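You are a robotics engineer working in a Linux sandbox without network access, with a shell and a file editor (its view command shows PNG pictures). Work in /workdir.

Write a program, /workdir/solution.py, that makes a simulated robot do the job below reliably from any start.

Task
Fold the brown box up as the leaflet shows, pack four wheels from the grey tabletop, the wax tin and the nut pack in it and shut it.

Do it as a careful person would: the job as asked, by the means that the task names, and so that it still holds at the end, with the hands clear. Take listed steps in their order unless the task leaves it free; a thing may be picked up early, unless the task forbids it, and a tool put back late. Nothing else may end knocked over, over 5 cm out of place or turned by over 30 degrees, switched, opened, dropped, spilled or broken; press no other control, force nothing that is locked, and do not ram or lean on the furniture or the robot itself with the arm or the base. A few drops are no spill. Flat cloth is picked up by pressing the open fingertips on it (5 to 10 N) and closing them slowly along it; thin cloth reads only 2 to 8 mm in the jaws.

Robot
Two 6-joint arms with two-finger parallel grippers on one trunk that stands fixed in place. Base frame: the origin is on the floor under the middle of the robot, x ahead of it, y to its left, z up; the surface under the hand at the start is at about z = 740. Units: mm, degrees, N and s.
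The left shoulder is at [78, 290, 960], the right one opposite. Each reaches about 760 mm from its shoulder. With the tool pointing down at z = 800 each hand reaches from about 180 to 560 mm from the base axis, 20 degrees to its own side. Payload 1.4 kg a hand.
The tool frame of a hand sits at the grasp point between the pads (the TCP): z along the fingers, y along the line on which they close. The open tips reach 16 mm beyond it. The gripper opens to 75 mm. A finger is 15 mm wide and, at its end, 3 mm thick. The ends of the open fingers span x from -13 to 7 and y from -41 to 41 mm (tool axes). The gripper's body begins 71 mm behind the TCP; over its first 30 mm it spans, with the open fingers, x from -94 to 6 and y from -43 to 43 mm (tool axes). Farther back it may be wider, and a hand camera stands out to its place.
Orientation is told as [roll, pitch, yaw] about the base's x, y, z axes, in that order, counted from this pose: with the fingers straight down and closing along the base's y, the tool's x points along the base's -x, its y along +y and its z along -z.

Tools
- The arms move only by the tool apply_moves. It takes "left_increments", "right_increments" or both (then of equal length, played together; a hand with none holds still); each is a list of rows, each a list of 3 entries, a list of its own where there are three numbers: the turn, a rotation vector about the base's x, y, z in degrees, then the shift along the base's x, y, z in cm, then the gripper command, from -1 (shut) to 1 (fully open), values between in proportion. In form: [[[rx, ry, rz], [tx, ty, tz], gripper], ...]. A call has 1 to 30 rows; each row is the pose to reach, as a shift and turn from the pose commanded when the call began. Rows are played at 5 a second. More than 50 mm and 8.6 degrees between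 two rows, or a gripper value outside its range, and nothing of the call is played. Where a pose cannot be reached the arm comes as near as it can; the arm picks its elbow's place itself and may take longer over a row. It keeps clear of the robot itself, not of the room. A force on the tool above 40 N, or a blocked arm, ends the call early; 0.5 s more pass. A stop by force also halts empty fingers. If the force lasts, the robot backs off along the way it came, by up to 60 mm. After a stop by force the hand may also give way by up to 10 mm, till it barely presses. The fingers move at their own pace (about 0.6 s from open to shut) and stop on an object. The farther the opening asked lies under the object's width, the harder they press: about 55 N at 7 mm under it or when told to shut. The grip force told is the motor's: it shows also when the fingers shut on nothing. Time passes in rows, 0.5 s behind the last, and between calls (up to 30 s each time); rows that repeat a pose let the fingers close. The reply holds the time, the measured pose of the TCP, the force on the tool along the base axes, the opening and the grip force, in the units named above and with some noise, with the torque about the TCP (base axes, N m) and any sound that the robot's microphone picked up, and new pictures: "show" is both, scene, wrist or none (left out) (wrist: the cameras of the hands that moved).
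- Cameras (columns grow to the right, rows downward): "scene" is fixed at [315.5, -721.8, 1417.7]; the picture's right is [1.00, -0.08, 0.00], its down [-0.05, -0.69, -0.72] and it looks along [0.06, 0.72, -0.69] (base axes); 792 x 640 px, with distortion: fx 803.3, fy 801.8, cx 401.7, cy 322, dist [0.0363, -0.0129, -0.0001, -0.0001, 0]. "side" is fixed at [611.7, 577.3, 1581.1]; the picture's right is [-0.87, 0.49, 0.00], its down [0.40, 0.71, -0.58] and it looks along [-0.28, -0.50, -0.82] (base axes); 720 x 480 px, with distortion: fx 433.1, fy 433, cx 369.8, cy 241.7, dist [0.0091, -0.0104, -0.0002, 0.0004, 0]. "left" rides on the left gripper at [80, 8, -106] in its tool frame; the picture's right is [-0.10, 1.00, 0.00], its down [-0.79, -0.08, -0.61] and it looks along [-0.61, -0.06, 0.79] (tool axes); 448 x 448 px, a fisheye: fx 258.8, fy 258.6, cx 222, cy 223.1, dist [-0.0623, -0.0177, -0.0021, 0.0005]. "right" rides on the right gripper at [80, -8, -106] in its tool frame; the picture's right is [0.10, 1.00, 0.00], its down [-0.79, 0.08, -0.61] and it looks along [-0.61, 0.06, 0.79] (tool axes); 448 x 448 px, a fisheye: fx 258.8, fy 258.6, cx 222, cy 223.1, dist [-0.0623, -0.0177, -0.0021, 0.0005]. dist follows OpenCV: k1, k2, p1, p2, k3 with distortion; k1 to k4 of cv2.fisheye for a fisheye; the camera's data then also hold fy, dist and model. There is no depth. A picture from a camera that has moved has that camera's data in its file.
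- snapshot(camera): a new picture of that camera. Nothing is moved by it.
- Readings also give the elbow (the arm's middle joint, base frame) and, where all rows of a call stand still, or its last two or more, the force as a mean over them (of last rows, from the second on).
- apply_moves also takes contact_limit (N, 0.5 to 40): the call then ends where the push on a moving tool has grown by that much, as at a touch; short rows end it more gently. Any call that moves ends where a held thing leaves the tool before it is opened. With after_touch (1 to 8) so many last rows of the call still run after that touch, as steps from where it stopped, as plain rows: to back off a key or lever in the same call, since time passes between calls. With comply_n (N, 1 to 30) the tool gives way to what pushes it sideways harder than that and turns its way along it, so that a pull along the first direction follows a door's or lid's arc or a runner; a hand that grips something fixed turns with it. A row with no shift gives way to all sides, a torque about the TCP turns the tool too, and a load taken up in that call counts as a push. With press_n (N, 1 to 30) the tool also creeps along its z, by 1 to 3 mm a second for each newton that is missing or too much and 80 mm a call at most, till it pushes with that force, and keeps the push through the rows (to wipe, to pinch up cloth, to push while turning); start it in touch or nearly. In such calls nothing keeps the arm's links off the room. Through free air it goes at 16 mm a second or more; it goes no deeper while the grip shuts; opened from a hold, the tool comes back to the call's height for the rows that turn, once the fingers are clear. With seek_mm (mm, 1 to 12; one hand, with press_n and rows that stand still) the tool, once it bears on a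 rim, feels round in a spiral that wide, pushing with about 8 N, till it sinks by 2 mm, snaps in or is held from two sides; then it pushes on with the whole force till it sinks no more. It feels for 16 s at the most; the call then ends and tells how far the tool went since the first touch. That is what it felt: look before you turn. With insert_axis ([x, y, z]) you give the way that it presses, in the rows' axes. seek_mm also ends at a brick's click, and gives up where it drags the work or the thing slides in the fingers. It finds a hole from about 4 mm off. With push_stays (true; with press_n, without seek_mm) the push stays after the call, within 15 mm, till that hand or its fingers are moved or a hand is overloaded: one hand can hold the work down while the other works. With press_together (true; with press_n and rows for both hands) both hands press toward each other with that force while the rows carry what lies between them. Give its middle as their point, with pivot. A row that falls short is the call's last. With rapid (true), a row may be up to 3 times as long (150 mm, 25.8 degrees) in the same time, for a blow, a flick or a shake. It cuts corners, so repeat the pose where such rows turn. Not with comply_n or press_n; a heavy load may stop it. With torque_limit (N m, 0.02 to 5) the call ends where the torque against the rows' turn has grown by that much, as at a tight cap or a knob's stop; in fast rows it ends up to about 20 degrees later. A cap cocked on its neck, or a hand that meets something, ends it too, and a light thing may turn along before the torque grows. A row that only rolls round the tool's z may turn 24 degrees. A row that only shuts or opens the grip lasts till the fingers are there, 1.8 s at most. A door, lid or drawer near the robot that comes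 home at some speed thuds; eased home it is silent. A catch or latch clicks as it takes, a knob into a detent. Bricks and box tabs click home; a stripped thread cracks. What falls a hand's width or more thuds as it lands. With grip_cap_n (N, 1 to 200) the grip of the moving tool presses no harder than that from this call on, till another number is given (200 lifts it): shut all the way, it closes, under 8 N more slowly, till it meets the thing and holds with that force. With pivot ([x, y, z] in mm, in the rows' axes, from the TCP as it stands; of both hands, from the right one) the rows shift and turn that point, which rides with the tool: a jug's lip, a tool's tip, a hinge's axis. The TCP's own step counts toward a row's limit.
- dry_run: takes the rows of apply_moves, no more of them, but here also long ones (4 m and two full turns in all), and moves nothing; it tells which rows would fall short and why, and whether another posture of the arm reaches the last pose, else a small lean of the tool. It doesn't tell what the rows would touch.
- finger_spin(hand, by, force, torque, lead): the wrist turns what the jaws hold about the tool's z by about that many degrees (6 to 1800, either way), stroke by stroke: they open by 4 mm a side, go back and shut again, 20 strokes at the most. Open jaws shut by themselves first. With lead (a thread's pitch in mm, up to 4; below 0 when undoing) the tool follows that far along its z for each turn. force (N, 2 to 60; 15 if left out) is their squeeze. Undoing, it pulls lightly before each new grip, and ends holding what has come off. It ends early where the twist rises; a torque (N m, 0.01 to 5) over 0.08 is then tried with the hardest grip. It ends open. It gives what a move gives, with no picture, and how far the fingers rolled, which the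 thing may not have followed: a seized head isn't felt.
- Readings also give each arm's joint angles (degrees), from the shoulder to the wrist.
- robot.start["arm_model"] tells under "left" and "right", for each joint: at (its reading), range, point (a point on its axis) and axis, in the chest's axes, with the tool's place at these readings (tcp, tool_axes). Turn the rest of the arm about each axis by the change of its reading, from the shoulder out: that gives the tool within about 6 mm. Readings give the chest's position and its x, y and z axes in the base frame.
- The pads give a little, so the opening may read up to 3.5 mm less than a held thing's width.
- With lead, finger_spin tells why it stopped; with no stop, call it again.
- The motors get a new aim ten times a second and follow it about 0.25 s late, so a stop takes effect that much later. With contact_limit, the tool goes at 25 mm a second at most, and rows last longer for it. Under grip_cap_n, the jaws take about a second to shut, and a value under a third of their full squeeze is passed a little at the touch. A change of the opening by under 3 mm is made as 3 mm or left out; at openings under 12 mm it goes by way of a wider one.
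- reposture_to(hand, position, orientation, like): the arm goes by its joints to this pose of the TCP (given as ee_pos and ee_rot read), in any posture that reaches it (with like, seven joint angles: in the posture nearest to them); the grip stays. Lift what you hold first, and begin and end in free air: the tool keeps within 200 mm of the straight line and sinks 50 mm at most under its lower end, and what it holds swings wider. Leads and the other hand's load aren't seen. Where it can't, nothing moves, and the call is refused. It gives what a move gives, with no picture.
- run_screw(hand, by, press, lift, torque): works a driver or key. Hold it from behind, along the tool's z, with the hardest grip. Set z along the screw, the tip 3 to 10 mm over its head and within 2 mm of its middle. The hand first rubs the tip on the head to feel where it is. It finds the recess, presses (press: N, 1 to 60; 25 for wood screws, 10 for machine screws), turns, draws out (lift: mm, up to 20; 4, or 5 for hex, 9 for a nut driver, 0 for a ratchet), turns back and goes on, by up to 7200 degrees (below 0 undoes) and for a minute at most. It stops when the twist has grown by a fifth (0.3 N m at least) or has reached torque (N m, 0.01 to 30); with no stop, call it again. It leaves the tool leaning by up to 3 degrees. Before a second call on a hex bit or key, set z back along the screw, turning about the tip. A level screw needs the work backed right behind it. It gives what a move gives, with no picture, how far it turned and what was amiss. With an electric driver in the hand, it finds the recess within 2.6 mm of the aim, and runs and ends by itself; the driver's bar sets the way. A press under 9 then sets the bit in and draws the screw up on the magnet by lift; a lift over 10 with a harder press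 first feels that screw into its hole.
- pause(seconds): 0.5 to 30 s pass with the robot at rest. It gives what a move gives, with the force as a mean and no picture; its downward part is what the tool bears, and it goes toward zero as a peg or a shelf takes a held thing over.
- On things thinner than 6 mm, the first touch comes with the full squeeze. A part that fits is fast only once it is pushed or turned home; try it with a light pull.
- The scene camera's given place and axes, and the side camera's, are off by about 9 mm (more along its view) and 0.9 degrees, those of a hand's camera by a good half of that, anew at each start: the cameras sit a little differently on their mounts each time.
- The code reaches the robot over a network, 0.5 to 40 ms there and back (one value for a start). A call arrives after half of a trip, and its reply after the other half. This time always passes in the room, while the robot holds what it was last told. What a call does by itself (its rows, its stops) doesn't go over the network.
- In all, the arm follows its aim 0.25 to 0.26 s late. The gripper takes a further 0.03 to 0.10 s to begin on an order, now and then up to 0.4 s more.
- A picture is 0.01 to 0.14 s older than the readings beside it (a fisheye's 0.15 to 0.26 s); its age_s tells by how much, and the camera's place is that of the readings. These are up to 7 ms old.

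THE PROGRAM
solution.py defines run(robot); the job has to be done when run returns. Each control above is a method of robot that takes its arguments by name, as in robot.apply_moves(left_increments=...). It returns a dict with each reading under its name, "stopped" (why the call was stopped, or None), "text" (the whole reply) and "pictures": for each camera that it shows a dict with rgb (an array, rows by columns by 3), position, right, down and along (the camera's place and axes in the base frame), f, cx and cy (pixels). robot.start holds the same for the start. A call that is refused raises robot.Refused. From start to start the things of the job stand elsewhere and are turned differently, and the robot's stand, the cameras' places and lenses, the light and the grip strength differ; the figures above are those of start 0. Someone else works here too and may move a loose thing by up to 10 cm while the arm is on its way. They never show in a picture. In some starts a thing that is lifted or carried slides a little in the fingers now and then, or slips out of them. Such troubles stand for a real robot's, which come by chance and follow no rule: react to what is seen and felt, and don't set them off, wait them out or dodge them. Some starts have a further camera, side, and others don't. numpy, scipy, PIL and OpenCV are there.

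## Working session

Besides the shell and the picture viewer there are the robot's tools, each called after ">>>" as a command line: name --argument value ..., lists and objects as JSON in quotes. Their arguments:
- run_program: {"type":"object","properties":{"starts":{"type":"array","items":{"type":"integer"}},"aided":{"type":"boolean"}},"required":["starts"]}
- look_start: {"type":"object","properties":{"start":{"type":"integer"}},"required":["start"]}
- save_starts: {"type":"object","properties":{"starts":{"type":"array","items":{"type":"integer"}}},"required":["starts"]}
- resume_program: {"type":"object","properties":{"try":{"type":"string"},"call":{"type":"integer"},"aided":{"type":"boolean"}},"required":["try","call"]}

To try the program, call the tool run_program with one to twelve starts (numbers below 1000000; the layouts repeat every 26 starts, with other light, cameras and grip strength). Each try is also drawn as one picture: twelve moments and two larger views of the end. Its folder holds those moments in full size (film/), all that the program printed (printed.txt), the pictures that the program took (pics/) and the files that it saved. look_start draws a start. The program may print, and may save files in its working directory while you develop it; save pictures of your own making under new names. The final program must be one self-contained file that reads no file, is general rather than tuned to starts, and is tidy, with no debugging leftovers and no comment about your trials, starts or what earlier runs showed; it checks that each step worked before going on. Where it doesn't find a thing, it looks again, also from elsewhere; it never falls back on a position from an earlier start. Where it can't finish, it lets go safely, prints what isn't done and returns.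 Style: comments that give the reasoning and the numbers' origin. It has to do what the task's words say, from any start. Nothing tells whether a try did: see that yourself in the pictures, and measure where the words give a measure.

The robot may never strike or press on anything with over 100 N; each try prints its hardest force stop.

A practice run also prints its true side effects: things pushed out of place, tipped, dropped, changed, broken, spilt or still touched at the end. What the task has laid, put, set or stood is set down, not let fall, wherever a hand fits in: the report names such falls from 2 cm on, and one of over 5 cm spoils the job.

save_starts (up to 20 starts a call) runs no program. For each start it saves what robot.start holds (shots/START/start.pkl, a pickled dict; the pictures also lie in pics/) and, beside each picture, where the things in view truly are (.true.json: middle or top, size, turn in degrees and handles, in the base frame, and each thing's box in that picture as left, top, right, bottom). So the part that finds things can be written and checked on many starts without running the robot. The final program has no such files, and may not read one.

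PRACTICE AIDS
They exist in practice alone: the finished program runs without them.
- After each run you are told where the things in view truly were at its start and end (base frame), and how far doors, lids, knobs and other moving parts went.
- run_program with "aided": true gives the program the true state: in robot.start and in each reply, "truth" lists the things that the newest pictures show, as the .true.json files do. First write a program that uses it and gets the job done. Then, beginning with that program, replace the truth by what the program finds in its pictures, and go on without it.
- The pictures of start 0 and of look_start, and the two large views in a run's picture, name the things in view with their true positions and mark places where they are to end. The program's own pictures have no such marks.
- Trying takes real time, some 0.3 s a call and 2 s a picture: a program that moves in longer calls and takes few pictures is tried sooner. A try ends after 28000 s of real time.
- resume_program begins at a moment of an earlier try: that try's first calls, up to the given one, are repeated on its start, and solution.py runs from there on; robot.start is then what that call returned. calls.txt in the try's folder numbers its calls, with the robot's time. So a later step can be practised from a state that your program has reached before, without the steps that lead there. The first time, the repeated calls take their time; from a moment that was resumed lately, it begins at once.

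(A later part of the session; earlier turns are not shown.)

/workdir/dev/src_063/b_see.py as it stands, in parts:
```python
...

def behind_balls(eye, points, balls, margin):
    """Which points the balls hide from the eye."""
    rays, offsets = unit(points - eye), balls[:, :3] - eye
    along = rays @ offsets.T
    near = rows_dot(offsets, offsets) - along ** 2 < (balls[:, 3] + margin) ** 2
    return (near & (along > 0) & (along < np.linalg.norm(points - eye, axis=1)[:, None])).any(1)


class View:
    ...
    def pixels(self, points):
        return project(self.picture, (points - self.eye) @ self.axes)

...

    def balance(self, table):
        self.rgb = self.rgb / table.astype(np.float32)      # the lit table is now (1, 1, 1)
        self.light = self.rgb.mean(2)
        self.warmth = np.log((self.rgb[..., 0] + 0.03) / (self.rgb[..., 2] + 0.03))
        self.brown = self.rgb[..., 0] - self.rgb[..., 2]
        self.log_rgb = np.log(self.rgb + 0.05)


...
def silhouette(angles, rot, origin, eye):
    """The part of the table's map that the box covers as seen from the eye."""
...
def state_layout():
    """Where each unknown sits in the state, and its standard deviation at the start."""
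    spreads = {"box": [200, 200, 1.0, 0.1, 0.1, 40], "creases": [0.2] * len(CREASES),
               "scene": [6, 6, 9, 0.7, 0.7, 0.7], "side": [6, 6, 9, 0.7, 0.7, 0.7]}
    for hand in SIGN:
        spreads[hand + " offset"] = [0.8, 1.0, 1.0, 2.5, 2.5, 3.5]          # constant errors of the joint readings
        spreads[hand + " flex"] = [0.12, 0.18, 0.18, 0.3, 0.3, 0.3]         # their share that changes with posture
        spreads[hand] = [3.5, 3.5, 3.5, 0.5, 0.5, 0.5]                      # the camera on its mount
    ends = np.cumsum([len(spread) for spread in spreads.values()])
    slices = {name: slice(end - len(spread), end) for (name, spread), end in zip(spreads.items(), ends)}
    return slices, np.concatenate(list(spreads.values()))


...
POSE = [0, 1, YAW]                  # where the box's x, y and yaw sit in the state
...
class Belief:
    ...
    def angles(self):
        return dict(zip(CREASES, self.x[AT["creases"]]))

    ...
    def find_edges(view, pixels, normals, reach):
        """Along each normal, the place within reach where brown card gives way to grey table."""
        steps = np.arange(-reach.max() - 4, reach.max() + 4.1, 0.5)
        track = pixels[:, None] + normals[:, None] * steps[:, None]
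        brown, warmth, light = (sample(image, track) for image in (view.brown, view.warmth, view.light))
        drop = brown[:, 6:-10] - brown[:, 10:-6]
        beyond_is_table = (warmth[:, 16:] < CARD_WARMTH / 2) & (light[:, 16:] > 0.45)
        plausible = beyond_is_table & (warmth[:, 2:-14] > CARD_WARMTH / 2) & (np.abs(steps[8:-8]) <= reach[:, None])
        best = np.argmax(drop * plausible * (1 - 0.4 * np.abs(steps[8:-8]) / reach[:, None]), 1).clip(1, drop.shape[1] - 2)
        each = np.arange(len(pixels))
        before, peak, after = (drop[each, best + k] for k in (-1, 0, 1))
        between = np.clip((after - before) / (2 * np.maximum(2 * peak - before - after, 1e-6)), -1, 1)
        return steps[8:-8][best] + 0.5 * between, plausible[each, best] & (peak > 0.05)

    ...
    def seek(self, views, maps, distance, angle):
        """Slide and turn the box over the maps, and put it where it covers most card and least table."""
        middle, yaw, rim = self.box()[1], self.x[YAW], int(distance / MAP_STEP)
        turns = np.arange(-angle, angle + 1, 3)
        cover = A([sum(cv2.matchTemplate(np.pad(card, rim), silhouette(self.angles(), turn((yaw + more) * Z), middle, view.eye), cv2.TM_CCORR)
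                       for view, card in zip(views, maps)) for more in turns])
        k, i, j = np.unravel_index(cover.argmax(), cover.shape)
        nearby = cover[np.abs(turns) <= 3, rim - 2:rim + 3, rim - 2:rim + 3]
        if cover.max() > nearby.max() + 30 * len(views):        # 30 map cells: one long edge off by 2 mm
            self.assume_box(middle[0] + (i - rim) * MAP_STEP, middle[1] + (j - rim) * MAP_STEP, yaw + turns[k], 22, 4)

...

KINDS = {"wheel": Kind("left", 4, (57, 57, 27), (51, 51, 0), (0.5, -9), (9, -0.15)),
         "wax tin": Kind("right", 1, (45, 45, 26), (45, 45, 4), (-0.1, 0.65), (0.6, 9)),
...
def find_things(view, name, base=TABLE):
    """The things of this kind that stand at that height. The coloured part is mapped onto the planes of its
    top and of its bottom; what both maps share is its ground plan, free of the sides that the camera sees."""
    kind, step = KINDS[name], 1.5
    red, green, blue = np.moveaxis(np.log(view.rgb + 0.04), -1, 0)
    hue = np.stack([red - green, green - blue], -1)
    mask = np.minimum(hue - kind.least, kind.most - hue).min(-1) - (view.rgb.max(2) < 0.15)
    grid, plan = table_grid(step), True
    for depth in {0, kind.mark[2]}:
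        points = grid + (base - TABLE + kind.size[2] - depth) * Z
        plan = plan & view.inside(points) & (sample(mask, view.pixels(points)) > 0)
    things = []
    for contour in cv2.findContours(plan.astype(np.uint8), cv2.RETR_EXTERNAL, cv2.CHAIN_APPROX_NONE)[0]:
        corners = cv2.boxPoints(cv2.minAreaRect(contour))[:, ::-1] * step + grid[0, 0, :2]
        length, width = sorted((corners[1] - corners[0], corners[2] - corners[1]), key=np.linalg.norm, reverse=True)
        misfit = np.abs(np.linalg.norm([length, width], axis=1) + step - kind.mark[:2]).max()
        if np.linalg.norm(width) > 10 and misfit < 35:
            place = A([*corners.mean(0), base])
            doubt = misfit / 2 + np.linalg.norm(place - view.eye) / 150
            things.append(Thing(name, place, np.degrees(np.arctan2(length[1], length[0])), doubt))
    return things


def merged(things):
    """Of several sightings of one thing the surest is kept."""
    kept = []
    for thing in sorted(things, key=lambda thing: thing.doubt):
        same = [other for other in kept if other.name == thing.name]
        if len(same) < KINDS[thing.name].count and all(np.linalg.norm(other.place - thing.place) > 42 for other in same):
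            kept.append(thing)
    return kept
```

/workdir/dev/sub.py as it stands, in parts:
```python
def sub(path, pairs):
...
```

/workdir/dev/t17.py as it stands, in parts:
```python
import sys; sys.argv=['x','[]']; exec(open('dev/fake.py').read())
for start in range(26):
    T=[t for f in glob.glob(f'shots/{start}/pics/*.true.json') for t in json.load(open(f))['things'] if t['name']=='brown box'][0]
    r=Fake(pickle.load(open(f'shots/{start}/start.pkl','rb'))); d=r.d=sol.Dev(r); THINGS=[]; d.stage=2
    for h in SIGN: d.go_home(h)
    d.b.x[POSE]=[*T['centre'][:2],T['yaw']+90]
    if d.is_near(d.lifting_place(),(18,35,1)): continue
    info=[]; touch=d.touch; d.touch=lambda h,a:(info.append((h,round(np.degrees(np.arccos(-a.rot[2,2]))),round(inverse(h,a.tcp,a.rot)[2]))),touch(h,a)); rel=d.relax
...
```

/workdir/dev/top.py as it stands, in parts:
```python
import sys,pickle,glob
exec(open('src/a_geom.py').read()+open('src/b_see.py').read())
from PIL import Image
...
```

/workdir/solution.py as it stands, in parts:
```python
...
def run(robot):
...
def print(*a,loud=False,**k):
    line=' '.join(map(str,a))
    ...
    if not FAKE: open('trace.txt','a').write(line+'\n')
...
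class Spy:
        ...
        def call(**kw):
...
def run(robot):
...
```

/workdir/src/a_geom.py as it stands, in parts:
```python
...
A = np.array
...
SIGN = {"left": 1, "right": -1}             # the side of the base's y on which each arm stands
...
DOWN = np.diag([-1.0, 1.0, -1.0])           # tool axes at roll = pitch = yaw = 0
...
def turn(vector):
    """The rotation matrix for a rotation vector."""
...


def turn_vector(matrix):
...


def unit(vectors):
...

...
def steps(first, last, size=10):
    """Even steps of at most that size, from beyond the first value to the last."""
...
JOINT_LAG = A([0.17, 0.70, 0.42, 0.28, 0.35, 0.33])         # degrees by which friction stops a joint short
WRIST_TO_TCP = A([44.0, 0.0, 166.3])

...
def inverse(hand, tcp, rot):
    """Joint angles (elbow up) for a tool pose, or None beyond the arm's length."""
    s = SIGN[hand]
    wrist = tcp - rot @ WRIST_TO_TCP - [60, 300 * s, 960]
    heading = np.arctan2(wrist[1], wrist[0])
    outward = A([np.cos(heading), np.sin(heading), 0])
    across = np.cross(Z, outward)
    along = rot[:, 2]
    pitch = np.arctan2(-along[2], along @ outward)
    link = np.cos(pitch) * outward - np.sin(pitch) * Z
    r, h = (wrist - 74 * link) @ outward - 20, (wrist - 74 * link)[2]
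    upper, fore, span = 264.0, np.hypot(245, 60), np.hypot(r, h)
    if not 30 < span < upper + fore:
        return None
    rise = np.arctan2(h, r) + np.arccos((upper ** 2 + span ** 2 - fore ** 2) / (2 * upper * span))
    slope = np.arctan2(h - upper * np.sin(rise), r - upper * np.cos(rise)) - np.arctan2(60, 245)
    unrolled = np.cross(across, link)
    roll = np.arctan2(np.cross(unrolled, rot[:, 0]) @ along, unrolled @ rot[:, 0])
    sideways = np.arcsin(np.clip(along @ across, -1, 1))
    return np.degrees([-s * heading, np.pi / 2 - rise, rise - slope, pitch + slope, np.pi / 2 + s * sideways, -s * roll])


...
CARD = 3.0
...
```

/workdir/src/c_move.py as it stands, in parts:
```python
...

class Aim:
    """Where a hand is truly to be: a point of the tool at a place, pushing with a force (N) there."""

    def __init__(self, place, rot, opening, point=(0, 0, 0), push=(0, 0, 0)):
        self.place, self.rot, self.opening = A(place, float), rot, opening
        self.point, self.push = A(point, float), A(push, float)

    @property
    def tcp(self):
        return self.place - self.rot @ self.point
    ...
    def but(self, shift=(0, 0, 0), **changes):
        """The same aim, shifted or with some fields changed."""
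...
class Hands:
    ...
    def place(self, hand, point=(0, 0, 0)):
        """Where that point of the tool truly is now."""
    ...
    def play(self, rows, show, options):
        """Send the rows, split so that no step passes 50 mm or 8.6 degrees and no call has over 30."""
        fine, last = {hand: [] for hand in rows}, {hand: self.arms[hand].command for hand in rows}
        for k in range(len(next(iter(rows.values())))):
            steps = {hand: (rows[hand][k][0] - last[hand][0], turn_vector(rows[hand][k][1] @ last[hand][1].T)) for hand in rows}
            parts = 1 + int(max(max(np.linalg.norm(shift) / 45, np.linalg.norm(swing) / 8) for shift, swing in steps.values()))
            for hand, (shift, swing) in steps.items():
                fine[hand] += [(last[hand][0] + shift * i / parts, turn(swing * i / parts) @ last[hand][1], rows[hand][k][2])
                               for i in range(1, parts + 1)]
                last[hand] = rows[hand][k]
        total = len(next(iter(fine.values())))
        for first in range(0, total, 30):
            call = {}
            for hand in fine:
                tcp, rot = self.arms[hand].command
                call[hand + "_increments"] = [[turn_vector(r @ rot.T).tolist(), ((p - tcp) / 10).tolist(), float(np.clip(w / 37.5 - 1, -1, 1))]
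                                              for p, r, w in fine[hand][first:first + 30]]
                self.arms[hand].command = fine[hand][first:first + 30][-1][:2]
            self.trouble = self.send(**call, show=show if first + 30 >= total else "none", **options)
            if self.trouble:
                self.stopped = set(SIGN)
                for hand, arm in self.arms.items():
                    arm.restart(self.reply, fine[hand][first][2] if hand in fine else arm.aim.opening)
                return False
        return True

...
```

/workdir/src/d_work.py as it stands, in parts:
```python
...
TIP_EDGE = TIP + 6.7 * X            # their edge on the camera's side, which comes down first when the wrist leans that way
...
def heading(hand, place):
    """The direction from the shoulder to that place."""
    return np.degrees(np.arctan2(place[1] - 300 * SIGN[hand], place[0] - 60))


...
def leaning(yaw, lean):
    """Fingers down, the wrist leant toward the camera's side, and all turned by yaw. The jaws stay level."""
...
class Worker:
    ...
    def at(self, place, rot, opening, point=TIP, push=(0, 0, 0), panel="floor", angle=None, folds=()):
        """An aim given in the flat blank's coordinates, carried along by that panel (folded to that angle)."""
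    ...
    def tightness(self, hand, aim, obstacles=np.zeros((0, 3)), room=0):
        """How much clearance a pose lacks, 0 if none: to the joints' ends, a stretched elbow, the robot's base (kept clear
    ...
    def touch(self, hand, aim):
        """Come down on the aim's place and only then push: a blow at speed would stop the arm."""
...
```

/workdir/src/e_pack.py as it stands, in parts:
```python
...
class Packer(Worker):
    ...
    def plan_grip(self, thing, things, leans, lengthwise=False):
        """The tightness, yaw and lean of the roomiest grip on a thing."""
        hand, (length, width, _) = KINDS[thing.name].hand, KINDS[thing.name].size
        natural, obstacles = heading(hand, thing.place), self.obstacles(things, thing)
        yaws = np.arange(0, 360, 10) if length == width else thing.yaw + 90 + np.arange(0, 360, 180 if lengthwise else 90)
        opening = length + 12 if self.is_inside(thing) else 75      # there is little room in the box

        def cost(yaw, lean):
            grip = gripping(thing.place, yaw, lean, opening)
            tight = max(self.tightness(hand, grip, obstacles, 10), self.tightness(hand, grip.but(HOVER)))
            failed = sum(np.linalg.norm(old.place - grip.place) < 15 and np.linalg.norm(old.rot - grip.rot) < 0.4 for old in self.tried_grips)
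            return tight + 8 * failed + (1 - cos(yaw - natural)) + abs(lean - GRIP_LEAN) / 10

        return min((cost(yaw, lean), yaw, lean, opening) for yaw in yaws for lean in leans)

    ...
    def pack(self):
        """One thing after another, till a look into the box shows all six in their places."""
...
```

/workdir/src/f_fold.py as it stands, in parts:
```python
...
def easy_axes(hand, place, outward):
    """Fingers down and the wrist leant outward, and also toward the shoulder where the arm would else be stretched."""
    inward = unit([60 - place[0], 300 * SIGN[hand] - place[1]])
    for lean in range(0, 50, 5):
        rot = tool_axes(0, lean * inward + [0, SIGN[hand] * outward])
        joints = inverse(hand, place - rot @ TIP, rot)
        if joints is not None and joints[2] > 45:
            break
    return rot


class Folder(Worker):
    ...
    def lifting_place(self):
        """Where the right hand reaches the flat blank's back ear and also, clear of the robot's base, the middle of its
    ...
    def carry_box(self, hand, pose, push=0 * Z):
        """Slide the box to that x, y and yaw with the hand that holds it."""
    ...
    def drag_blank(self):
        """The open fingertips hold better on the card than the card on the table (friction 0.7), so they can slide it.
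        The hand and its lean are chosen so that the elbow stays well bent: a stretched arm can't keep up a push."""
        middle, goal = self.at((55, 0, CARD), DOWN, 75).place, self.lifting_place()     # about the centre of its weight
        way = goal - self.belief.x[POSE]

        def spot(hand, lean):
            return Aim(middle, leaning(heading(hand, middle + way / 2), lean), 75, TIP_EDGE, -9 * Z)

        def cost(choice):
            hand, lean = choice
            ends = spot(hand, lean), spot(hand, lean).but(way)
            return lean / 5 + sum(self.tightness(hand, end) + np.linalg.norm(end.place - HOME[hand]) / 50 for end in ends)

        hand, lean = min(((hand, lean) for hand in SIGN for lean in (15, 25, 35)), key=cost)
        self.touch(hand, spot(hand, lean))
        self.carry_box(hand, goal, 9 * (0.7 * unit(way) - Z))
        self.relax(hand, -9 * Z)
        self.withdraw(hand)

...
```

```bash
cd /workdir && cat > dev/ed.py <<'EOF'
exec(open('dev/sub.py').read())
sub('src/f_fold.py',[
(("        middle, goal = self.at((55, 0, CARD)","        self.carry_box(hand, goal, 9"),
'''        middle, goal = self.at((55, 0, CARD), DOWN, 75).place, self.lifting_place()     # about the centre of its weight
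        way = goal - self.belief.x[POSE]
        hand = min(SIGN, key=lambda hand: max(np.linalg.norm(end - SHOULDER[hand]) for end in (middle, middle + way)))
        spots = [Aim(middle, leaning(heading(hand, middle), lean), 75, TIP_EDGE, -9 * Z) for lean in (15, 25, 35)]
        self.touch(hand, min(spots, key=lambda spot: self.tightness(hand, spot) + self.tightness(hand, spot.but(way))))
'''),
("    inward = unit([60 - place[0], 300 * SIGN[hand] - place[1]])\n","    inward = unit((SHOULDER[hand] - place)[:2])\n"),
])
sub('src/a_geom.py',[
("WRIST_TO_TCP = A(","SHOULDER = {hand: A([60.0, 300.0 * s, 960.0]) for hand, s in SIGN.items()}      # on the first joint's axis\nWRIST_TO_TCP = A("),
("- [60, 300 * s, 960]","- SHOULDER[hand]"),
])
sub('src/d_work.py',[
("    return np.degrees(np.arctan2(place[1] - 300 * SIGN[hand], place[0] - 60))\n","    x, y, _ = place - SHOULDER[hand]\n    return np.degrees(np.arctan2(y, x))\n"),
])
sub('src/b_see.py',[
("""        cover = A([sum(cv2.matchTemplate(np.pad(card, rim), silhouette(self.angles(), turn((yaw + more) * Z), middle, view.eye), cv2.TM_CCORR)
                       for view, card in zip(views, maps)) for more in turns])
""","""
        def covered(view, card, rot):
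            return cv2.matchTemplate(np.pad(card, rim), silhouette(self.angles(), rot, middle, view.eye), cv2.TM_CCORR)

        cover = A([sum(covered(view, card, turn((yaw + more) * Z)) for view, card in zip(views, maps)) for more in turns])
"""),
("""        steps = np.arange(-reach.max() - 4, reach.max() + 4.1, 0.5)
        track = pixels[:, None] + normals[:, None] * steps[:, None]
""","""        offsets = np.arange(-reach.max() - 4, reach.max() + 4.1, 0.5)       # half pixels; 4 px more to judge each side by
        track, candidates = pixels[:, None] + normals[:, None] * offsets[:, None], offsets[8:-8]
"""),
("(np.abs(steps[8:-8]) <= reach","(np.abs(candidates) <= reach"),
("np.abs(steps[8:-8]) / reach","np.abs(candidates) / reach"),
("return steps[8:-8][best]","return candidates[best]"),
("def behind_balls(","def behind_balls("),
("    def balance(self, table):\n",'    def balance(self, table):\n        """Take out the camera\'s brightness and colour cast."""\n'),
('''    """Where each unknown sits in the state, and its standard deviation at the start."""
''','''    """Where each unknown sits in the state, and its standard deviation at the start. Those of the cameras and the
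    arms follow the robot's description; a camera's or the box's six are shifts along, then turns about three axes."""
'''),
("KINDS = {","# Sizes and colours as measured in pictures: magenta hubs, a yellow lid, a green pack.\nKINDS = {"),
("            doubt = misfit / 2 + np.linalg.norm(place - view.eye) / 150\n","            doubt = misfit / 2 + np.linalg.norm(place - view.eye) / 150      # a part may be hidden; views err by 0.4 degrees\n"),
('    """Of several sightings of one thing the surest is kept."""\n','    """Of several sightings of one thing the surest is kept. Two things of a kind are more than 42 mm apart."""\n'),
])
sub('src/c_move.py',[
(("                call[hand + \"_increments\"] = [[turn_vector","                self.arms[hand].command = fine"),
'''                call[hand + "_increments"] = [[turn_vector(r @ rot.T).tolist(), ((p - tcp) / 10).tolist(), grip_command(opening)]
                                              for p, r, opening in fine[hand][first:first + 30]]
'''),
("class Aim:\n",'def grip_command(opening):\n    return float(np.clip(opening / 37.5 - 1, -1, 1))\n\n\nclass Aim:\n'),
])
sub('src/e_pack.py',[
("""            failed = sum(np.linalg.norm(old.place - grip.place) < 15 and np.linalg.norm(old.rot - grip.rot) < 0.4 for old in self.tried_grips)
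""","""            failed = sum(np.linalg.norm(old.place - grip.place) < 15 and np.linalg.norm(turn_vector(old.rot @ grip.rot.T)) < 16
                         for old in self.tried_grips)
"""),
('''        """The tightness, yaw and lean of the roomiest grip on a thing."""''','''        """The tightness, yaw, lean and opening of the roomiest grip on a thing."""'''),
])
EOF
python3 dev/ed.py && ./mk.sh 'Dev.trace=1' && python3 dev/t17.py | grep -v table | cut -c1-100 | tr '\n' ';'; cat > mkfinal.sh <<'E'
#!/bin/bash
cd /workdir && cat src/[a-y]_*.py > solution.py && python3 -m py_compile solution.py && wc solution.py
E
chmod +x mkfinal.sh; ./mkfinal.sh; python3 -m pyflakes solution.py 2>&1 | head; python3 - <<'E'
import re,ast,collections
s=open('/workdir/solution.py').read(); t=ast.parse(s)
names=collections.Counter(re.findall(r'[A-Za-z_]\w*',s))
defs=[n.name for n in ast.walk(t) if isinstance(n,(ast.FunctionDef,ast.ClassDef))]+[x.id for n in ast.walk(t) if isinstance(n,ast.Assign) for tt in n.targets for x in ast.walk(tt) if isinstance(x,ast.Name)]
print([d for d in set(defs) if names[d]<2])
E
```

```text
0 312,-48,0 [('right', 15, 105), 89];1 322,-38,9 [('right', 15, 99), 93];3 352,-44,-14 [('right', 15, 97), 82];4 436,-60,14 [('right', 15, 66), 96];5 439,23,-8 [('left', 15, 55), 55];6 414,-73,12 [('right', 15, 78), 95];7 331,-49,-15 [('right', 15, 103), 82];8 381,33,-24 [('right', 15, 73), 77];9 359,-108,-24 [('right', 15, 107), 78];10 379,-74,-13 [('right', 15, 94), 83];11 392,13,3 [('left', 15, 75), 68];12 305,-173,-4 [('right', 15, 125), 87];14 385,-47,3 [('right', 15, 84), 91];15 314,-47,12 [('right', 15, 102), 95];16 301,-27,-16 [('right', 15, 106), 81];17 313,-52,-4 [('right', 15, 106), 87];18 318,-8,1 [('right', 15, 94), 90];19 355,39,6 [('left', 15, 93), 72];21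 349,-30,-17 [('right', 15, 95), 81];22 453,-149,-13 [('right', 15, 80), 83];23 374,26,-32 [('right', 15, 80), 73];25 392,-140,0 [('right', 15, 98), 89];  1963  13455 106200 solution.py
python3.13: No module named pyflakes
['run']
```

```bash
cd /workdir && cp -r src dev/src_064
./mkfinal.sh
```

```text
  1963  13455 106200 solution.py
```

>>> run_program --starts '[104,106,108,110,111,113,117,120,121,123,125,126]'

```text
start 104: the program ran to its end; ended at 1353 s after 617 calls; force stops 0; side effects: none; picture: runs/064_start104/film.png
truly, at the start (base frame, mm): brown box middle [312.0, -48.0, 741.0], turned -90.0 degrees; wheel middle [309.0, 181.0, 754.0], turned -95.0 degrees; brown box inside top [314.0, -48.0, 743.0], turned -90.0 degrees; wheel middle [390.0, 189.0, 754.0], turned -74.0 degrees; wheel middle [267.0, 294.0, 754.0], turned -56.0 degrees; wheel middle [378.0, 307.0, 754.0], turned -37.0 degrees; wax tin middle [334.0, -263.0, 753.0], turned 174.0 degrees; nut pack middle [447.0, -338.0, 751.0], turned -146.0 degrees; brown box left side middle [313.0, 89.0, 741.0], turned to 0.0 degrees (shut 90.0, open 0.0); brown box right side middle [312.0, -184.0, 741.0], turned to 0.0 degrees (shut 90.0, open 0.0); brown box left front ear middle [205.0, 89.0, 741.0], turned to -0.0 degrees (shut 90.0, open 0.0); brown box back wall middle [419.0, -48.0, 741.0], turned to -0.0 degrees (shut 90.0, open 0.0); brown box left back ear middle [418.0, 88.0, 741.0], turned to 0.0 degrees (shut 90.0, open 0.0); brown box front wall middle [206.0, -47.0, 741.0], turned to -0.0 degrees (shut 90.0, open 0.0); brown box right back ear middle [418.0, -184.0, 741.0], turned to 0.0 degrees (shut 90.0, open 0.0); brown box right front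 ear middle [205.0, -183.0, 741.0], turned to -0.0 degrees (shut 90.0, open 0.0)
truly, at the end (base frame, mm): brown box middle [427.0, -28.0, 741.0], turned 155.0 degrees; brown box inside top [426.0, -30.0, 743.0], turned 155.0 degrees; brown box right side middle [326.0, 20.0, 766.0], turned to 89.8 degrees (shut 90.0, open 0.0); brown box right lid wing middle [329.0, 14.0, 770.0], turned to 90.8 degrees (shut 90.0, open 0.0); brown box wall top middle [461.0, 43.0, 791.0], turned to 87.4 degrees (shut 90.0, open 0.0); brown box front wall middle [462.0, 46.0, 766.0], turned to 89.4 degrees (shut 90.0, open 0.0); brown box inner wall middle [459.0, 40.0, 767.0], turned to 91.8 degrees (shut 90.0, open 0.0); brown box lid flap middle [457.0, 36.0, 768.0], turned to 86.8 degrees (shut 90.0, open 0.0); brown box lid middle [424.0, -34.0, 789.0], turned to 93.0 degrees (shut 90.0, open 0.0); brown box back wall middle [392.0, -103.0, 766.0], turned to 87.9 degrees (shut 90.0, open 0.0); leaflet middle [641.0, 344.0, 873.0], turned -75.0 degrees; brown box left lid wing middle [522.0, -77.0, 770.0], turned to 89.5 degrees (shut 90.0, open 0.0); brown box left side middle [528.0, -76.0, 766.0], turned to 89.7 degrees (shut 90.0, open 0.0)
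truly, parts that move: brown box left side turns from 90 (shut) to 0 (open) degrees: 0 at the start, 0 to 137.9 on the way, 89.7 at the end; brown box right side turns from 90 (shut) to 0 (open) degrees: 0 at the start, 0 to 140.5 on the way, 89.8 at the end; brown box left front ear turns from 90 (shut) to 0 (open) degrees: -0 at the start, -4.9 to 157.7 on the way, 89.6 at the end; brown box back wall turns from 90 (shut) to 0 (open) degrees: -0 at the start, -1.6 to 90.7 on the way, 87.9 at the end; brown box left back ear turns from 90 (shut) to 0 (open) degrees: 0 at the start, -5 to 160.6 on the way, 92.9 at the end; brown box front wall turns from 90 (shut) to 0 (open) degrees: -0 at the start, -0 to 91.4 on the way, 89.4 at the end; brown box right back ear turns from 90 (shut) to 0 (open) degrees: 0 at the start, -11.6 to 165.9 on the way, 93 at the end; brown box right front ear turns from 90 (shut) to 0 (open) degrees: -0 at the start, -9.5 to 156.6 on the way, 89.6 at the end
Done: the box is folded, packed and shut.

start 106: the program ran to its end; ended at 1352 s after 607 calls; force stops 0; side effects: none; picture: runs/064_start106/film.png
truly, at the start (base frame, mm): brown box middle [391.0, -73.0, 741.0], turned -100.0 degrees; wheel middle [236.0, 221.0, 754.0], turned -43.0 degrees; brown box inside top [393.0, -74.0, 743.0], turned -100.0 degrees; wheel middle [469.0, 265.0, 754.0], turned -3.0 degrees; wheel middle [338.0, 185.0, 754.0], turned -84.0 degrees; wheel middle [209.0, 109.0, 754.0], turned -122.0 degrees; wax tin middle [295.0, -365.0, 753.0], turned -146.0 degrees; nut pack middle [498.0, -422.0, 751.0], turned -37.0 degrees; brown box right side middle [367.0, -207.0, 741.0], turned to 0.0 degrees (shut 90.0, open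 0.0); brown box right front ear middle [261.0, -188.0, 741.0], turned to -0.0 degrees (shut 90.0, open 0.0); brown box right back ear middle [471.0, -226.0, 741.0], turned to 0.0 degrees (shut 90.0, open 0.0); brown box front wall middle [287.0, -55.0, 741.0], turned to -0.0 degrees (shut 90.0, open 0.0); brown box left front ear middle [310.0, 80.0, 741.0], turned to -0.0 degrees (shut 90.0, open 0.0); brown box wall top middle [259.0, -50.0, 741.0], turned to -0.0 degrees (shut 90.0, open 0.0); brown box inner wall middle [232.0, -45.0, 741.0], turned to -0.0 degrees (shut 90.0, open 0.0); brown box left side middle [415.0, 61.0, 741.0], turned to 0.0 degrees (shut 90.0, open 0.0)
truly, at the end (base frame, mm): brown box right side middle [317.0, 16.0, 766.0], turned to 89.7 degrees (shut 90.0, open 0.0); brown box right lid wing middle [319.0, 10.0, 769.0], turned to 90.6 degrees (shut 90.0, open 0.0); brown box wall top middle [452.0, 37.0, 791.0], turned to 87.1 degrees (shut 90.0, open 0.0); brown box front wall middle [453.0, 40.0, 766.0], turned to 89.4 degrees (shut 90.0, open 0.0); brown box inner wall middle [450.0, 34.0, 767.0], turned to 92.1 degrees (shut 90.0, open 0.0); brown box lid flap middle [448.0, 30.0, 765.0], turned to 85.5 degrees (shut 90.0, open 0.0); brown box lid middle [414.0, -40.0, 788.0], turned to 94.2 degrees (shut 90.0, open 0.0); brown box back wall middle [380.0, -108.0, 766.0], turned to 87.6 degrees (shut 90.0, open 0.0); leaflet middle [666.0, 311.0, 873.0], turned -76.0 degrees; brown box left side middle [517.0, -83.0, 766.0], turned to 89.7 degrees (shut 90.0, open 0.0)
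truly, parts that move: brown box right side turns from 90 (shut) to 0 (open) degrees: 0 at the start, 0 to 141.4 on the way, 89.7 at the end; brown box right front ear turns from 90 (shut) to 0 (open) degrees: -0 at the start, -11.2 to 156.1 on the way, 89.6 at the end; brown box right back ear turns from 90 (shut) to 0 (open) degrees: 0 at the start, -13.6 to 161.6 on the way, 93.3 at the end; brown box front wall turns from 90 (shut) to 0 (open) degrees: -0 at the start, -0 to 91.4 on the way, 89.4 at the end; brown box left front ear turns from 90 (shut) to 0 (open) degrees: -0 at the start, -6.3 to 157.9 on the way, 89.6 at the end; brown box wall top turns from 90 (shut) to 0 (open) degrees: -0 at the start, -0 to 93.7 on the way, 87.1 at the end; brown box inner wall turns from 90 (shut) to 0 (open) degrees: -0 at the start, -0 to 111.2 on the way, 92.1 at the end; brown box left side turns from 90 (shut) to 0 (open) degrees: 0 at the start, 0 to 138.7 on the way, 89.7 at the end
Done: the box is folded, packed and shut.

start 108: the program ran to its end; ended at 1366 s after 607 calls; force stops 0; side effects: none; picture: runs/064_start108/film.png
truly, at the start (base frame, mm): brown box middle [436.0, -60.0, 741.0], turned -76.0 degrees; wheel middle [264.0, 158.0, 754.0], turned -111.0 degrees; brown box inside top [437.0, -60.0, 743.0], turned -76.0 degrees; wheel middle [383.0, 159.0, 754.0], turned -51.0 degrees; wheel middle [486.0, 315.0, 754.0], turned -31.0 degrees; wheel middle [308.0, 252.0, 754.0], turned -68.0 degrees; wax tin middle [424.0, -329.0, 753.0], turned 126.0 degrees; nut pack middle [291.0, -322.0, 751.0], turned -81.0 degrees; brown box wall top middle [305.0, -92.0, 741.0], turned to 0.0 degrees (shut 90.0, open 0.0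); brown box inner wall middle [279.0, -98.0, 741.0], turned to 0.0 degrees (shut 90.0, open 0.0); brown box front wall middle [332.0, -85.0, 741.0], turned to -0.0 degrees (shut 90.0, open 0.0); brown box right front ear middle [364.0, -218.0, 741.0], turned to 0.0 degrees (shut 90.0, open 0.0); brown box left front ear middle [299.0, 47.0, 741.0], turned to 0.0 degrees (shut 90.0, open 0.0); brown box left side middle [403.0, 72.0, 741.0], turned to 0.0 degrees (shut 90.0, open 0.0); brown box right side middle [468.0, -192.0, 741.0], turned to 0.0 degrees (shut 90.0, open 0.0); brown box left back ear middle [506.0, 97.0, 741.0], turned to 0.0 degrees (shut 90.0, open 0.0)
truly, at the end (base frame, mm): brown box right side middle [328.0, 27.0, 766.0], turned to 89.7 degrees (shut 90.0, open 0.0); brown box right lid wing middle [330.0, 21.0, 768.0], turned to 90.8 degrees (shut 90.0, open 0.0); brown box wall top middle [462.0, 52.0, 791.0], turned to 85.9 degrees (shut 90.0, open 0.0); brown box front wall middle [463.0, 55.0, 766.0], turned to 89.4 degrees (shut 90.0, open 0.0); brown box inner wall middle [460.0, 48.0, 767.0], turned to 93.3 degrees (shut 90.0, open 0.0); brown box lid flap middle [459.0, 44.0, 764.0], turned to 84.9 degrees (shut 90.0, open 0.0); brown box lid middle [426.0, -26.0, 787.0], turned to 94.8 degrees (shut 90.0, open 0.0); brown box back wall middle [395.0, -95.0, 766.0], turned to 87.6 degrees (shut 90.0, open 0.0); brown box left lid wing middle [525.0, -69.0, 768.0], turned to 89.6 degrees (shut 90.0, open 0.0); brown box left side middle [531.0, -66.0, 766.0], turned to 89.7 degrees (shut 90.0, open 0.0); leaflet middle [677.0, 365.0, 873.0], turned -79.0 degrees
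truly, parts that move: brown box wall top turns from 90 (shut) to 0 (open) degrees: 0 at the start, 0 to 91.1 on the way, 85.9 at the end; brown box inner wall turns from 90 (shut) to 0 (open) degrees: 0 at the start, 0 to 112.1 on the way, 93.3 at the end; brown box front wall turns from 90 (shut) to 0 (open) degrees: -0 at the start, -0 to 91.4 on the way, 89.4 at the end; brown box right front ear turns from 90 (shut) to 0 (open) degrees: 0 at the start, -9.5 to 158.5 on the way, 89.6 at the end; brown box left front ear turns from 90 (shut) to 0 (open) degrees: 0 at the start, -6.7 to 157.7 on the way, 89.6 at the end; brown box left side turns from 90 (shut) to 0 (open) degrees: 0 at the start, 0 to 139 on the way, 89.7 at the end; brown box right side turns from 90 (shut) to 0 (open) degrees: 0 at the start, 0 to 140.6 on the way, 89.7 at the end; brown box left back ear turns from 90 (shut) to 0 (open) degrees: 0 at the start, -6.8 to 163 on the way, 89.9 at the end
Done: the box is folded, packed and shut.

start 110: the program ran to its end; ended at 1337 s after 596 calls; force stops 0; side effects: none; picture: runs/064_start110/film.png
truly, at the start (base frame, mm): brown box middle [414.0, -73.0, 741.0], turned -78.0 degrees; wheel middle [281.0, 165.0, 754.0], turned -95.0 degrees; brown box inside top [416.0, -73.0, 743.0], turned -78.0 degrees; wheel middle [358.0, 221.0, 754.0], turned -88.0 degrees; wheel middle [486.0, 187.0, 754.0], turned -25.0 degrees; wheel middle [473.0, 327.0, 754.0], turned -76.0 degrees; wax tin middle [450.0, -332.0, 753.0], turned 125.0 degrees; nut pack middle [586.0, -312.0, 751.0], turned -24.0 degrees; brown box front wall middle [310.0, -95.0, 741.0], turned to -0.0 degrees (shut 90.0, open 0.0); brown box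 wall top middle [283.0, -101.0, 741.0], turned to -0.0 degrees (shut 90.0, open 0.0); brown box inner wall middle [256.0, -106.0, 741.0], turned to -0.0 degrees (shut 90.0, open 0.0); brown box right front ear middle [337.0, -228.0, 741.0], turned to -0.0 degrees (shut 90.0, open 0.0); brown box right side middle [442.0, -207.0, 741.0], turned to 0.0 degrees (shut 90.0, open 0.0); brown box left front ear middle [282.0, 38.0, 741.0], turned to -0.0 degrees (shut 90.0, open 0.0); brown box left side middle [387.0, 60.0, 741.0], turned to 0.0 degrees (shut 90.0, open 0.0); brown box back wall middle [519.0, -52.0, 741.0], turned to -0.0 degrees (shut 90.0, open 0.0)
truly, at the end (base frame, mm): brown box inside top [422.0, -29.0, 743.0], turned 154.0 degrees; brown box right side middle [323.0, 22.0, 766.0], turned to 89.7 degrees (shut 90.0, open 0.0); brown box right lid wing middle [325.0, 15.0, 768.0], turned to 90.7 degrees (shut 90.0, open 0.0); brown box wall top middle [457.0, 43.0, 791.0], turned to 85.7 degrees (shut 90.0, open 0.0); brown box front wall middle [459.0, 46.0, 766.0], turned to 89.4 degrees (shut 90.0, open 0.0); brown box inner wall middle [456.0, 39.0, 767.0], turned to 93.5 degrees (shut 90.0, open 0.0); brown box lid flap middle [454.0, 35.0, 764.0], turned to 85.0 degrees (shut 90.0, open 0.0); brown box lid middle [420.0, -34.0, 787.0], turned to 94.8 degrees (shut 90.0, open 0.0); brown box back wall middle [386.0, -102.0, 766.0], turned to 87.6 degrees (shut 90.0, open 0.0); brown box left lid wing middle [517.0, -79.0, 768.0], turned to 89.8 degrees (shut 90.0, open 0.0); brown box left side middle [523.0, -77.0, 766.0], turned to 89.7 degrees (shut 90.0, open 0.0)
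truly, parts that move: brown box front wall turns from 90 (shut) to 0 (open) degrees: -0 at the start, -0 to 91.3 on the way, 89.4 at the end; brown box wall top turns from 90 (shut) to 0 (open) degrees: -0 at the start, -0 to 92.4 on the way, 85.7 at the end; brown box inner wall turns from 90 (shut) to 0 (open) degrees: -0 at the start, -0 to 112.1 on the way, 93.5 at the end; brown box right front ear turns from 90 (shut) to 0 (open) degrees: -0 at the start, -10.3 to 157.6 on the way, 89.6 at the end; brown box right side turns from 90 (shut) to 0 (open) degrees: 0 at the start, 0 to 140.9 on the way, 89.7 at the end; brown box left front ear turns from 90 (shut) to 0 (open) degrees: -0 at the start, -6.5 to 156.7 on the way, 89.6 at the end; brown box left side turns from 90 (shut) to 0 (open) degrees: 0 at the start, 0 to 138.9 on the way, 89.7 at the end; brown box back wall turns from 90 (shut) to 0 (open) degrees: -0 at the start, -1.6 to 87.7 on the way, 87.6 at the end
Done: the box is folded, packed and shut.

start 111: the program ran to its end; ended at 1354 s after 605 calls; force stops 0; side effects: none; picture: runs/064_start111/film.png
truly, at the start (base frame, mm): brown box middle [331.0, -49.0, 741.0], turned -105.0 degrees; wheel middle [423.0, 292.0, 754.0], turned -35.0 degrees; brown box inside top [332.0, -49.0, 743.0], turned -105.0 degrees; wheel middle [298.0, 186.0, 754.0], turned -107.0 degrees; wheel middle [329.0, 296.0, 754.0], turned -101.0 degrees; wheel middle [419.0, 194.0, 754.0], turned -74.0 degrees; wax tin middle [299.0, -267.0, 753.0], turned 91.0 degrees; nut pack middle [388.0, -294.0, 751.0], turned 12.0 degrees; brown box left side middle [367.0, 83.0, 741.0], turned to 0.0 degrees (shut 90.0, open 0.0); brown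 box left front ear middle [263.0, 111.0, 741.0], turned to -0.0 degrees (shut 90.0, open 0.0); brown box front wall middle [228.0, -20.0, 741.0], turned to -0.0 degrees (shut 90.0, open 0.0); brown box wall top middle [201.0, -13.0, 741.0], turned to -0.0 degrees (shut 90.0, open 0.0); brown box right front ear middle [191.0, -151.0, 741.0], turned to -0.0 degrees (shut 90.0, open 0.0); brown box right side middle [294.0, -180.0, 741.0], turned to 0.0 degrees (shut 90.0, open 0.0); brown box left back ear middle [469.0, 54.0, 741.0], turned to 0.0 degrees (shut 90.0, open 0.0); brown box inner wall middle [175.0, -6.0, 741.0], turned to -0.0 degrees (shut 90.0, open 0.0)
truly, at the end (base frame, mm): brown box right side middle [325.0, 23.0, 766.0], turned to 89.8 degrees (shut 90.0, open 0.0); brown box right lid wing middle [328.0, 17.0, 770.0], turned to 90.6 degrees (shut 90.0, open 0.0); brown box wall top middle [460.0, 47.0, 791.0], turned to 89.3 degrees (shut 90.0, open 0.0); brown box front wall middle [461.0, 50.0, 766.0], turned to 89.4 degrees (shut 90.0, open 0.0); brown box inner wall middle [458.0, 44.0, 767.0], turned to 89.9 degrees (shut 90.0, open 0.0); brown box lid flap middle [456.0, 40.0, 767.0], turned to 86.3 degrees (shut 90.0, open 0.0); brown box lid middle [424.0, -30.0, 789.0], turned to 93.5 degrees (shut 90.0, open 0.0); brown box back wall middle [392.0, -99.0, 766.0], turned to 87.8 degrees (shut 90.0, open 0.0); brown box left back ear middle [470.0, -130.0, 766.0], turned to 91.7 degrees (shut 90.0, open 0.0); leaflet middle [646.0, 347.0, 873.0], turned -74.0 degrees; brown box left lid wing middle [522.0, -73.0, 770.0], turned to 90.0 degrees (shut 90.0, open 0.0); brown box left side middle [528.0, -71.0, 766.0], turned to 89.8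 degrees (shut 90.0, open 0.0)
truly, parts that move: brown box left side turns from 90 (shut) to 0 (open) degrees: 0 at the start, 0 to 139.1 on the way, 89.8 at the end; brown box left front ear turns from 90 (shut) to 0 (open) degrees: -0 at the start, -6.8 to 157.1 on the way, 89.6 at the end; brown box front wall turns from 90 (shut) to 0 (open) degrees: -0 at the start, -0 to 91.4 on the way, 89.4 at the end; brown box wall top turns from 90 (shut) to 0 (open) degrees: -0 at the start, -0 to 94 on the way, 89.3 at the end; brown box right front ear turns from 90 (shut) to 0 (open) degrees: -0 at the start, -9.2 to 156.5 on the way, 89.6 at the end; brown box right side turns from 90 (shut) to 0 (open) degrees: 0 at the start, 0 to 140.4 on the way, 89.8 at the end; brown box left back ear turns from 90 (shut) to 0 (open) degrees: 0 at the start, -6.8 to 162.1 on the way, 91.7 at the end; brown box inner wall turns from 90 (shut) to 0 (open) degrees: -0 at the start, -0 to 111.7 on the way, 89.9 at the end
Done: the box is folded, packed and shut.

start 113: the program ran to its end; ended at 1395 s after 620 calls; force stops 0; side effects: none; picture: runs/064_start113/film.png
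truly, at the start (base frame, mm): brown box middle [359.0, -108.0, 741.0], turned -114.0 degrees; wheel middle [587.0, 22.0, 754.0], turned -83.0 degrees; brown box inside top [361.0, -109.0, 743.0], turned -114.0 degrees; wheel middle [390.0, 258.0, 754.0], turned -83.0 degrees; wheel middle [395.0, 110.0, 754.0], turned -98.0 degrees; wheel middle [506.0, 192.0, 754.0], turned -45.0 degrees; wax tin middle [314.0, -350.0, 753.0], turned 40.0 degrees; nut pack middle [491.0, -391.0, 751.0], turned 65.0 degrees; brown box right side middle [303.0, -232.0, 741.0], turned to 0.0 degrees (shut 90.0, open 0.0); brown box front wall middle [262.0, -65.0, 741.0], turned to -0.0 degrees (shut 90.0, open 0.0); brown box right front ear middle [205.0, -188.0, 741.0], turned to -0.0 degrees (shut 90.0, open 0.0); brown box wall top middle [237.0, -53.0, 741.0], turned to -0.0 degrees (shut 90.0, open 0.0); brown box inner wall middle [212.0, -42.0, 741.0], turned to -0.0 degrees (shut 90.0, open 0.0); brown box back wall middle [456.0, -152.0, 741.0], turned to -0.0 degrees (shut 90.0, open 0.0); brown box right back ear middle [400.0, -276.0, 741.0], turned to 0.0 degrees (shut 90.0, open 0.0); brown box left side middle [415.0, 16.0, 741.0], turned to 0.0 degrees (shut 90.0, open 0.0)
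truly, at the end (base frame, mm): brown box right side middle [331.0, 27.0, 766.0], turned to 89.8 degrees (shut 90.0, open 0.0); brown box right lid wing middle [334.0, 21.0, 769.0], turned to 90.5 degrees (shut 90.0, open 0.0); brown box wall top middle [465.0, 52.0, 791.0], turned to 86.7 degrees (shut 90.0, open 0.0); brown box front wall middle [466.0, 55.0, 766.0], turned to 89.4 degrees (shut 90.0, open 0.0); brown box inner wall middle [464.0, 49.0, 767.0], turned to 92.5 degrees (shut 90.0, open 0.0); brown box lid flap middle [462.0, 45.0, 766.0], turned to 86.1 degrees (shut 90.0, open 0.0); brown box lid middle [430.0, -25.0, 788.0], turned to 93.7 degrees (shut 90.0, open 0.0); brown box back wall middle [399.0, -94.0, 766.0], turned to 87.8 degrees (shut 90.0, open 0.0); brown box left lid wing middle [528.0, -67.0, 770.0], turned to 89.8 degrees (shut 90.0, open 0.0); brown box left side middle [534.0, -65.0, 766.0], turned to 89.8 degrees (shut 90.0, open 0.0)
truly, parts that move: brown box right side turns from 90 (shut) to 0 (open) degrees: 0 at the start, 0 to 140.6 on the way, 89.8 at the end; brown box front wall turns from 90 (shut) to 0 (open) degrees: -0 at the start, -0 to 91.4 on the way, 89.4 at the end; brown box right front ear turns from 90 (shut) to 0 (open) degrees: -0 at the start, -9.7 to 156.6 on the way, 89.6 at the end; brown box wall top turns from 90 (shut) to 0 (open) degrees: -0 at the start, -0 to 92.9 on the way, 86.7 at the end; brown box inner wall turns from 90 (shut) to 0 (open) degrees: -0 at the start, -0 to 111.6 on the way, 92.5 at the end; brown box back wall turns from 90 (shut) to 0 (open) degrees: -0 at the start, -1.5 to 88.9 on the way, 87.8 at the end; brown box right back ear turns from 90 (shut) to 0 (open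) degrees: 0 at the start, -11.9 to 163.5 on the way, 94.9 at the end; brown box left side turns from 90 (shut) to 0 (open) degrees: 0 at the start, 0 to 138.7 on the way, 89.8 at the end
trying again, since the wheel is not between the jaws
Done: the box is folded, packed and shut.

start 117: the program ran to its end; ended at 1353 s after 603 calls; force stops 0; side effects: none; picture: runs/064_start117/film.png
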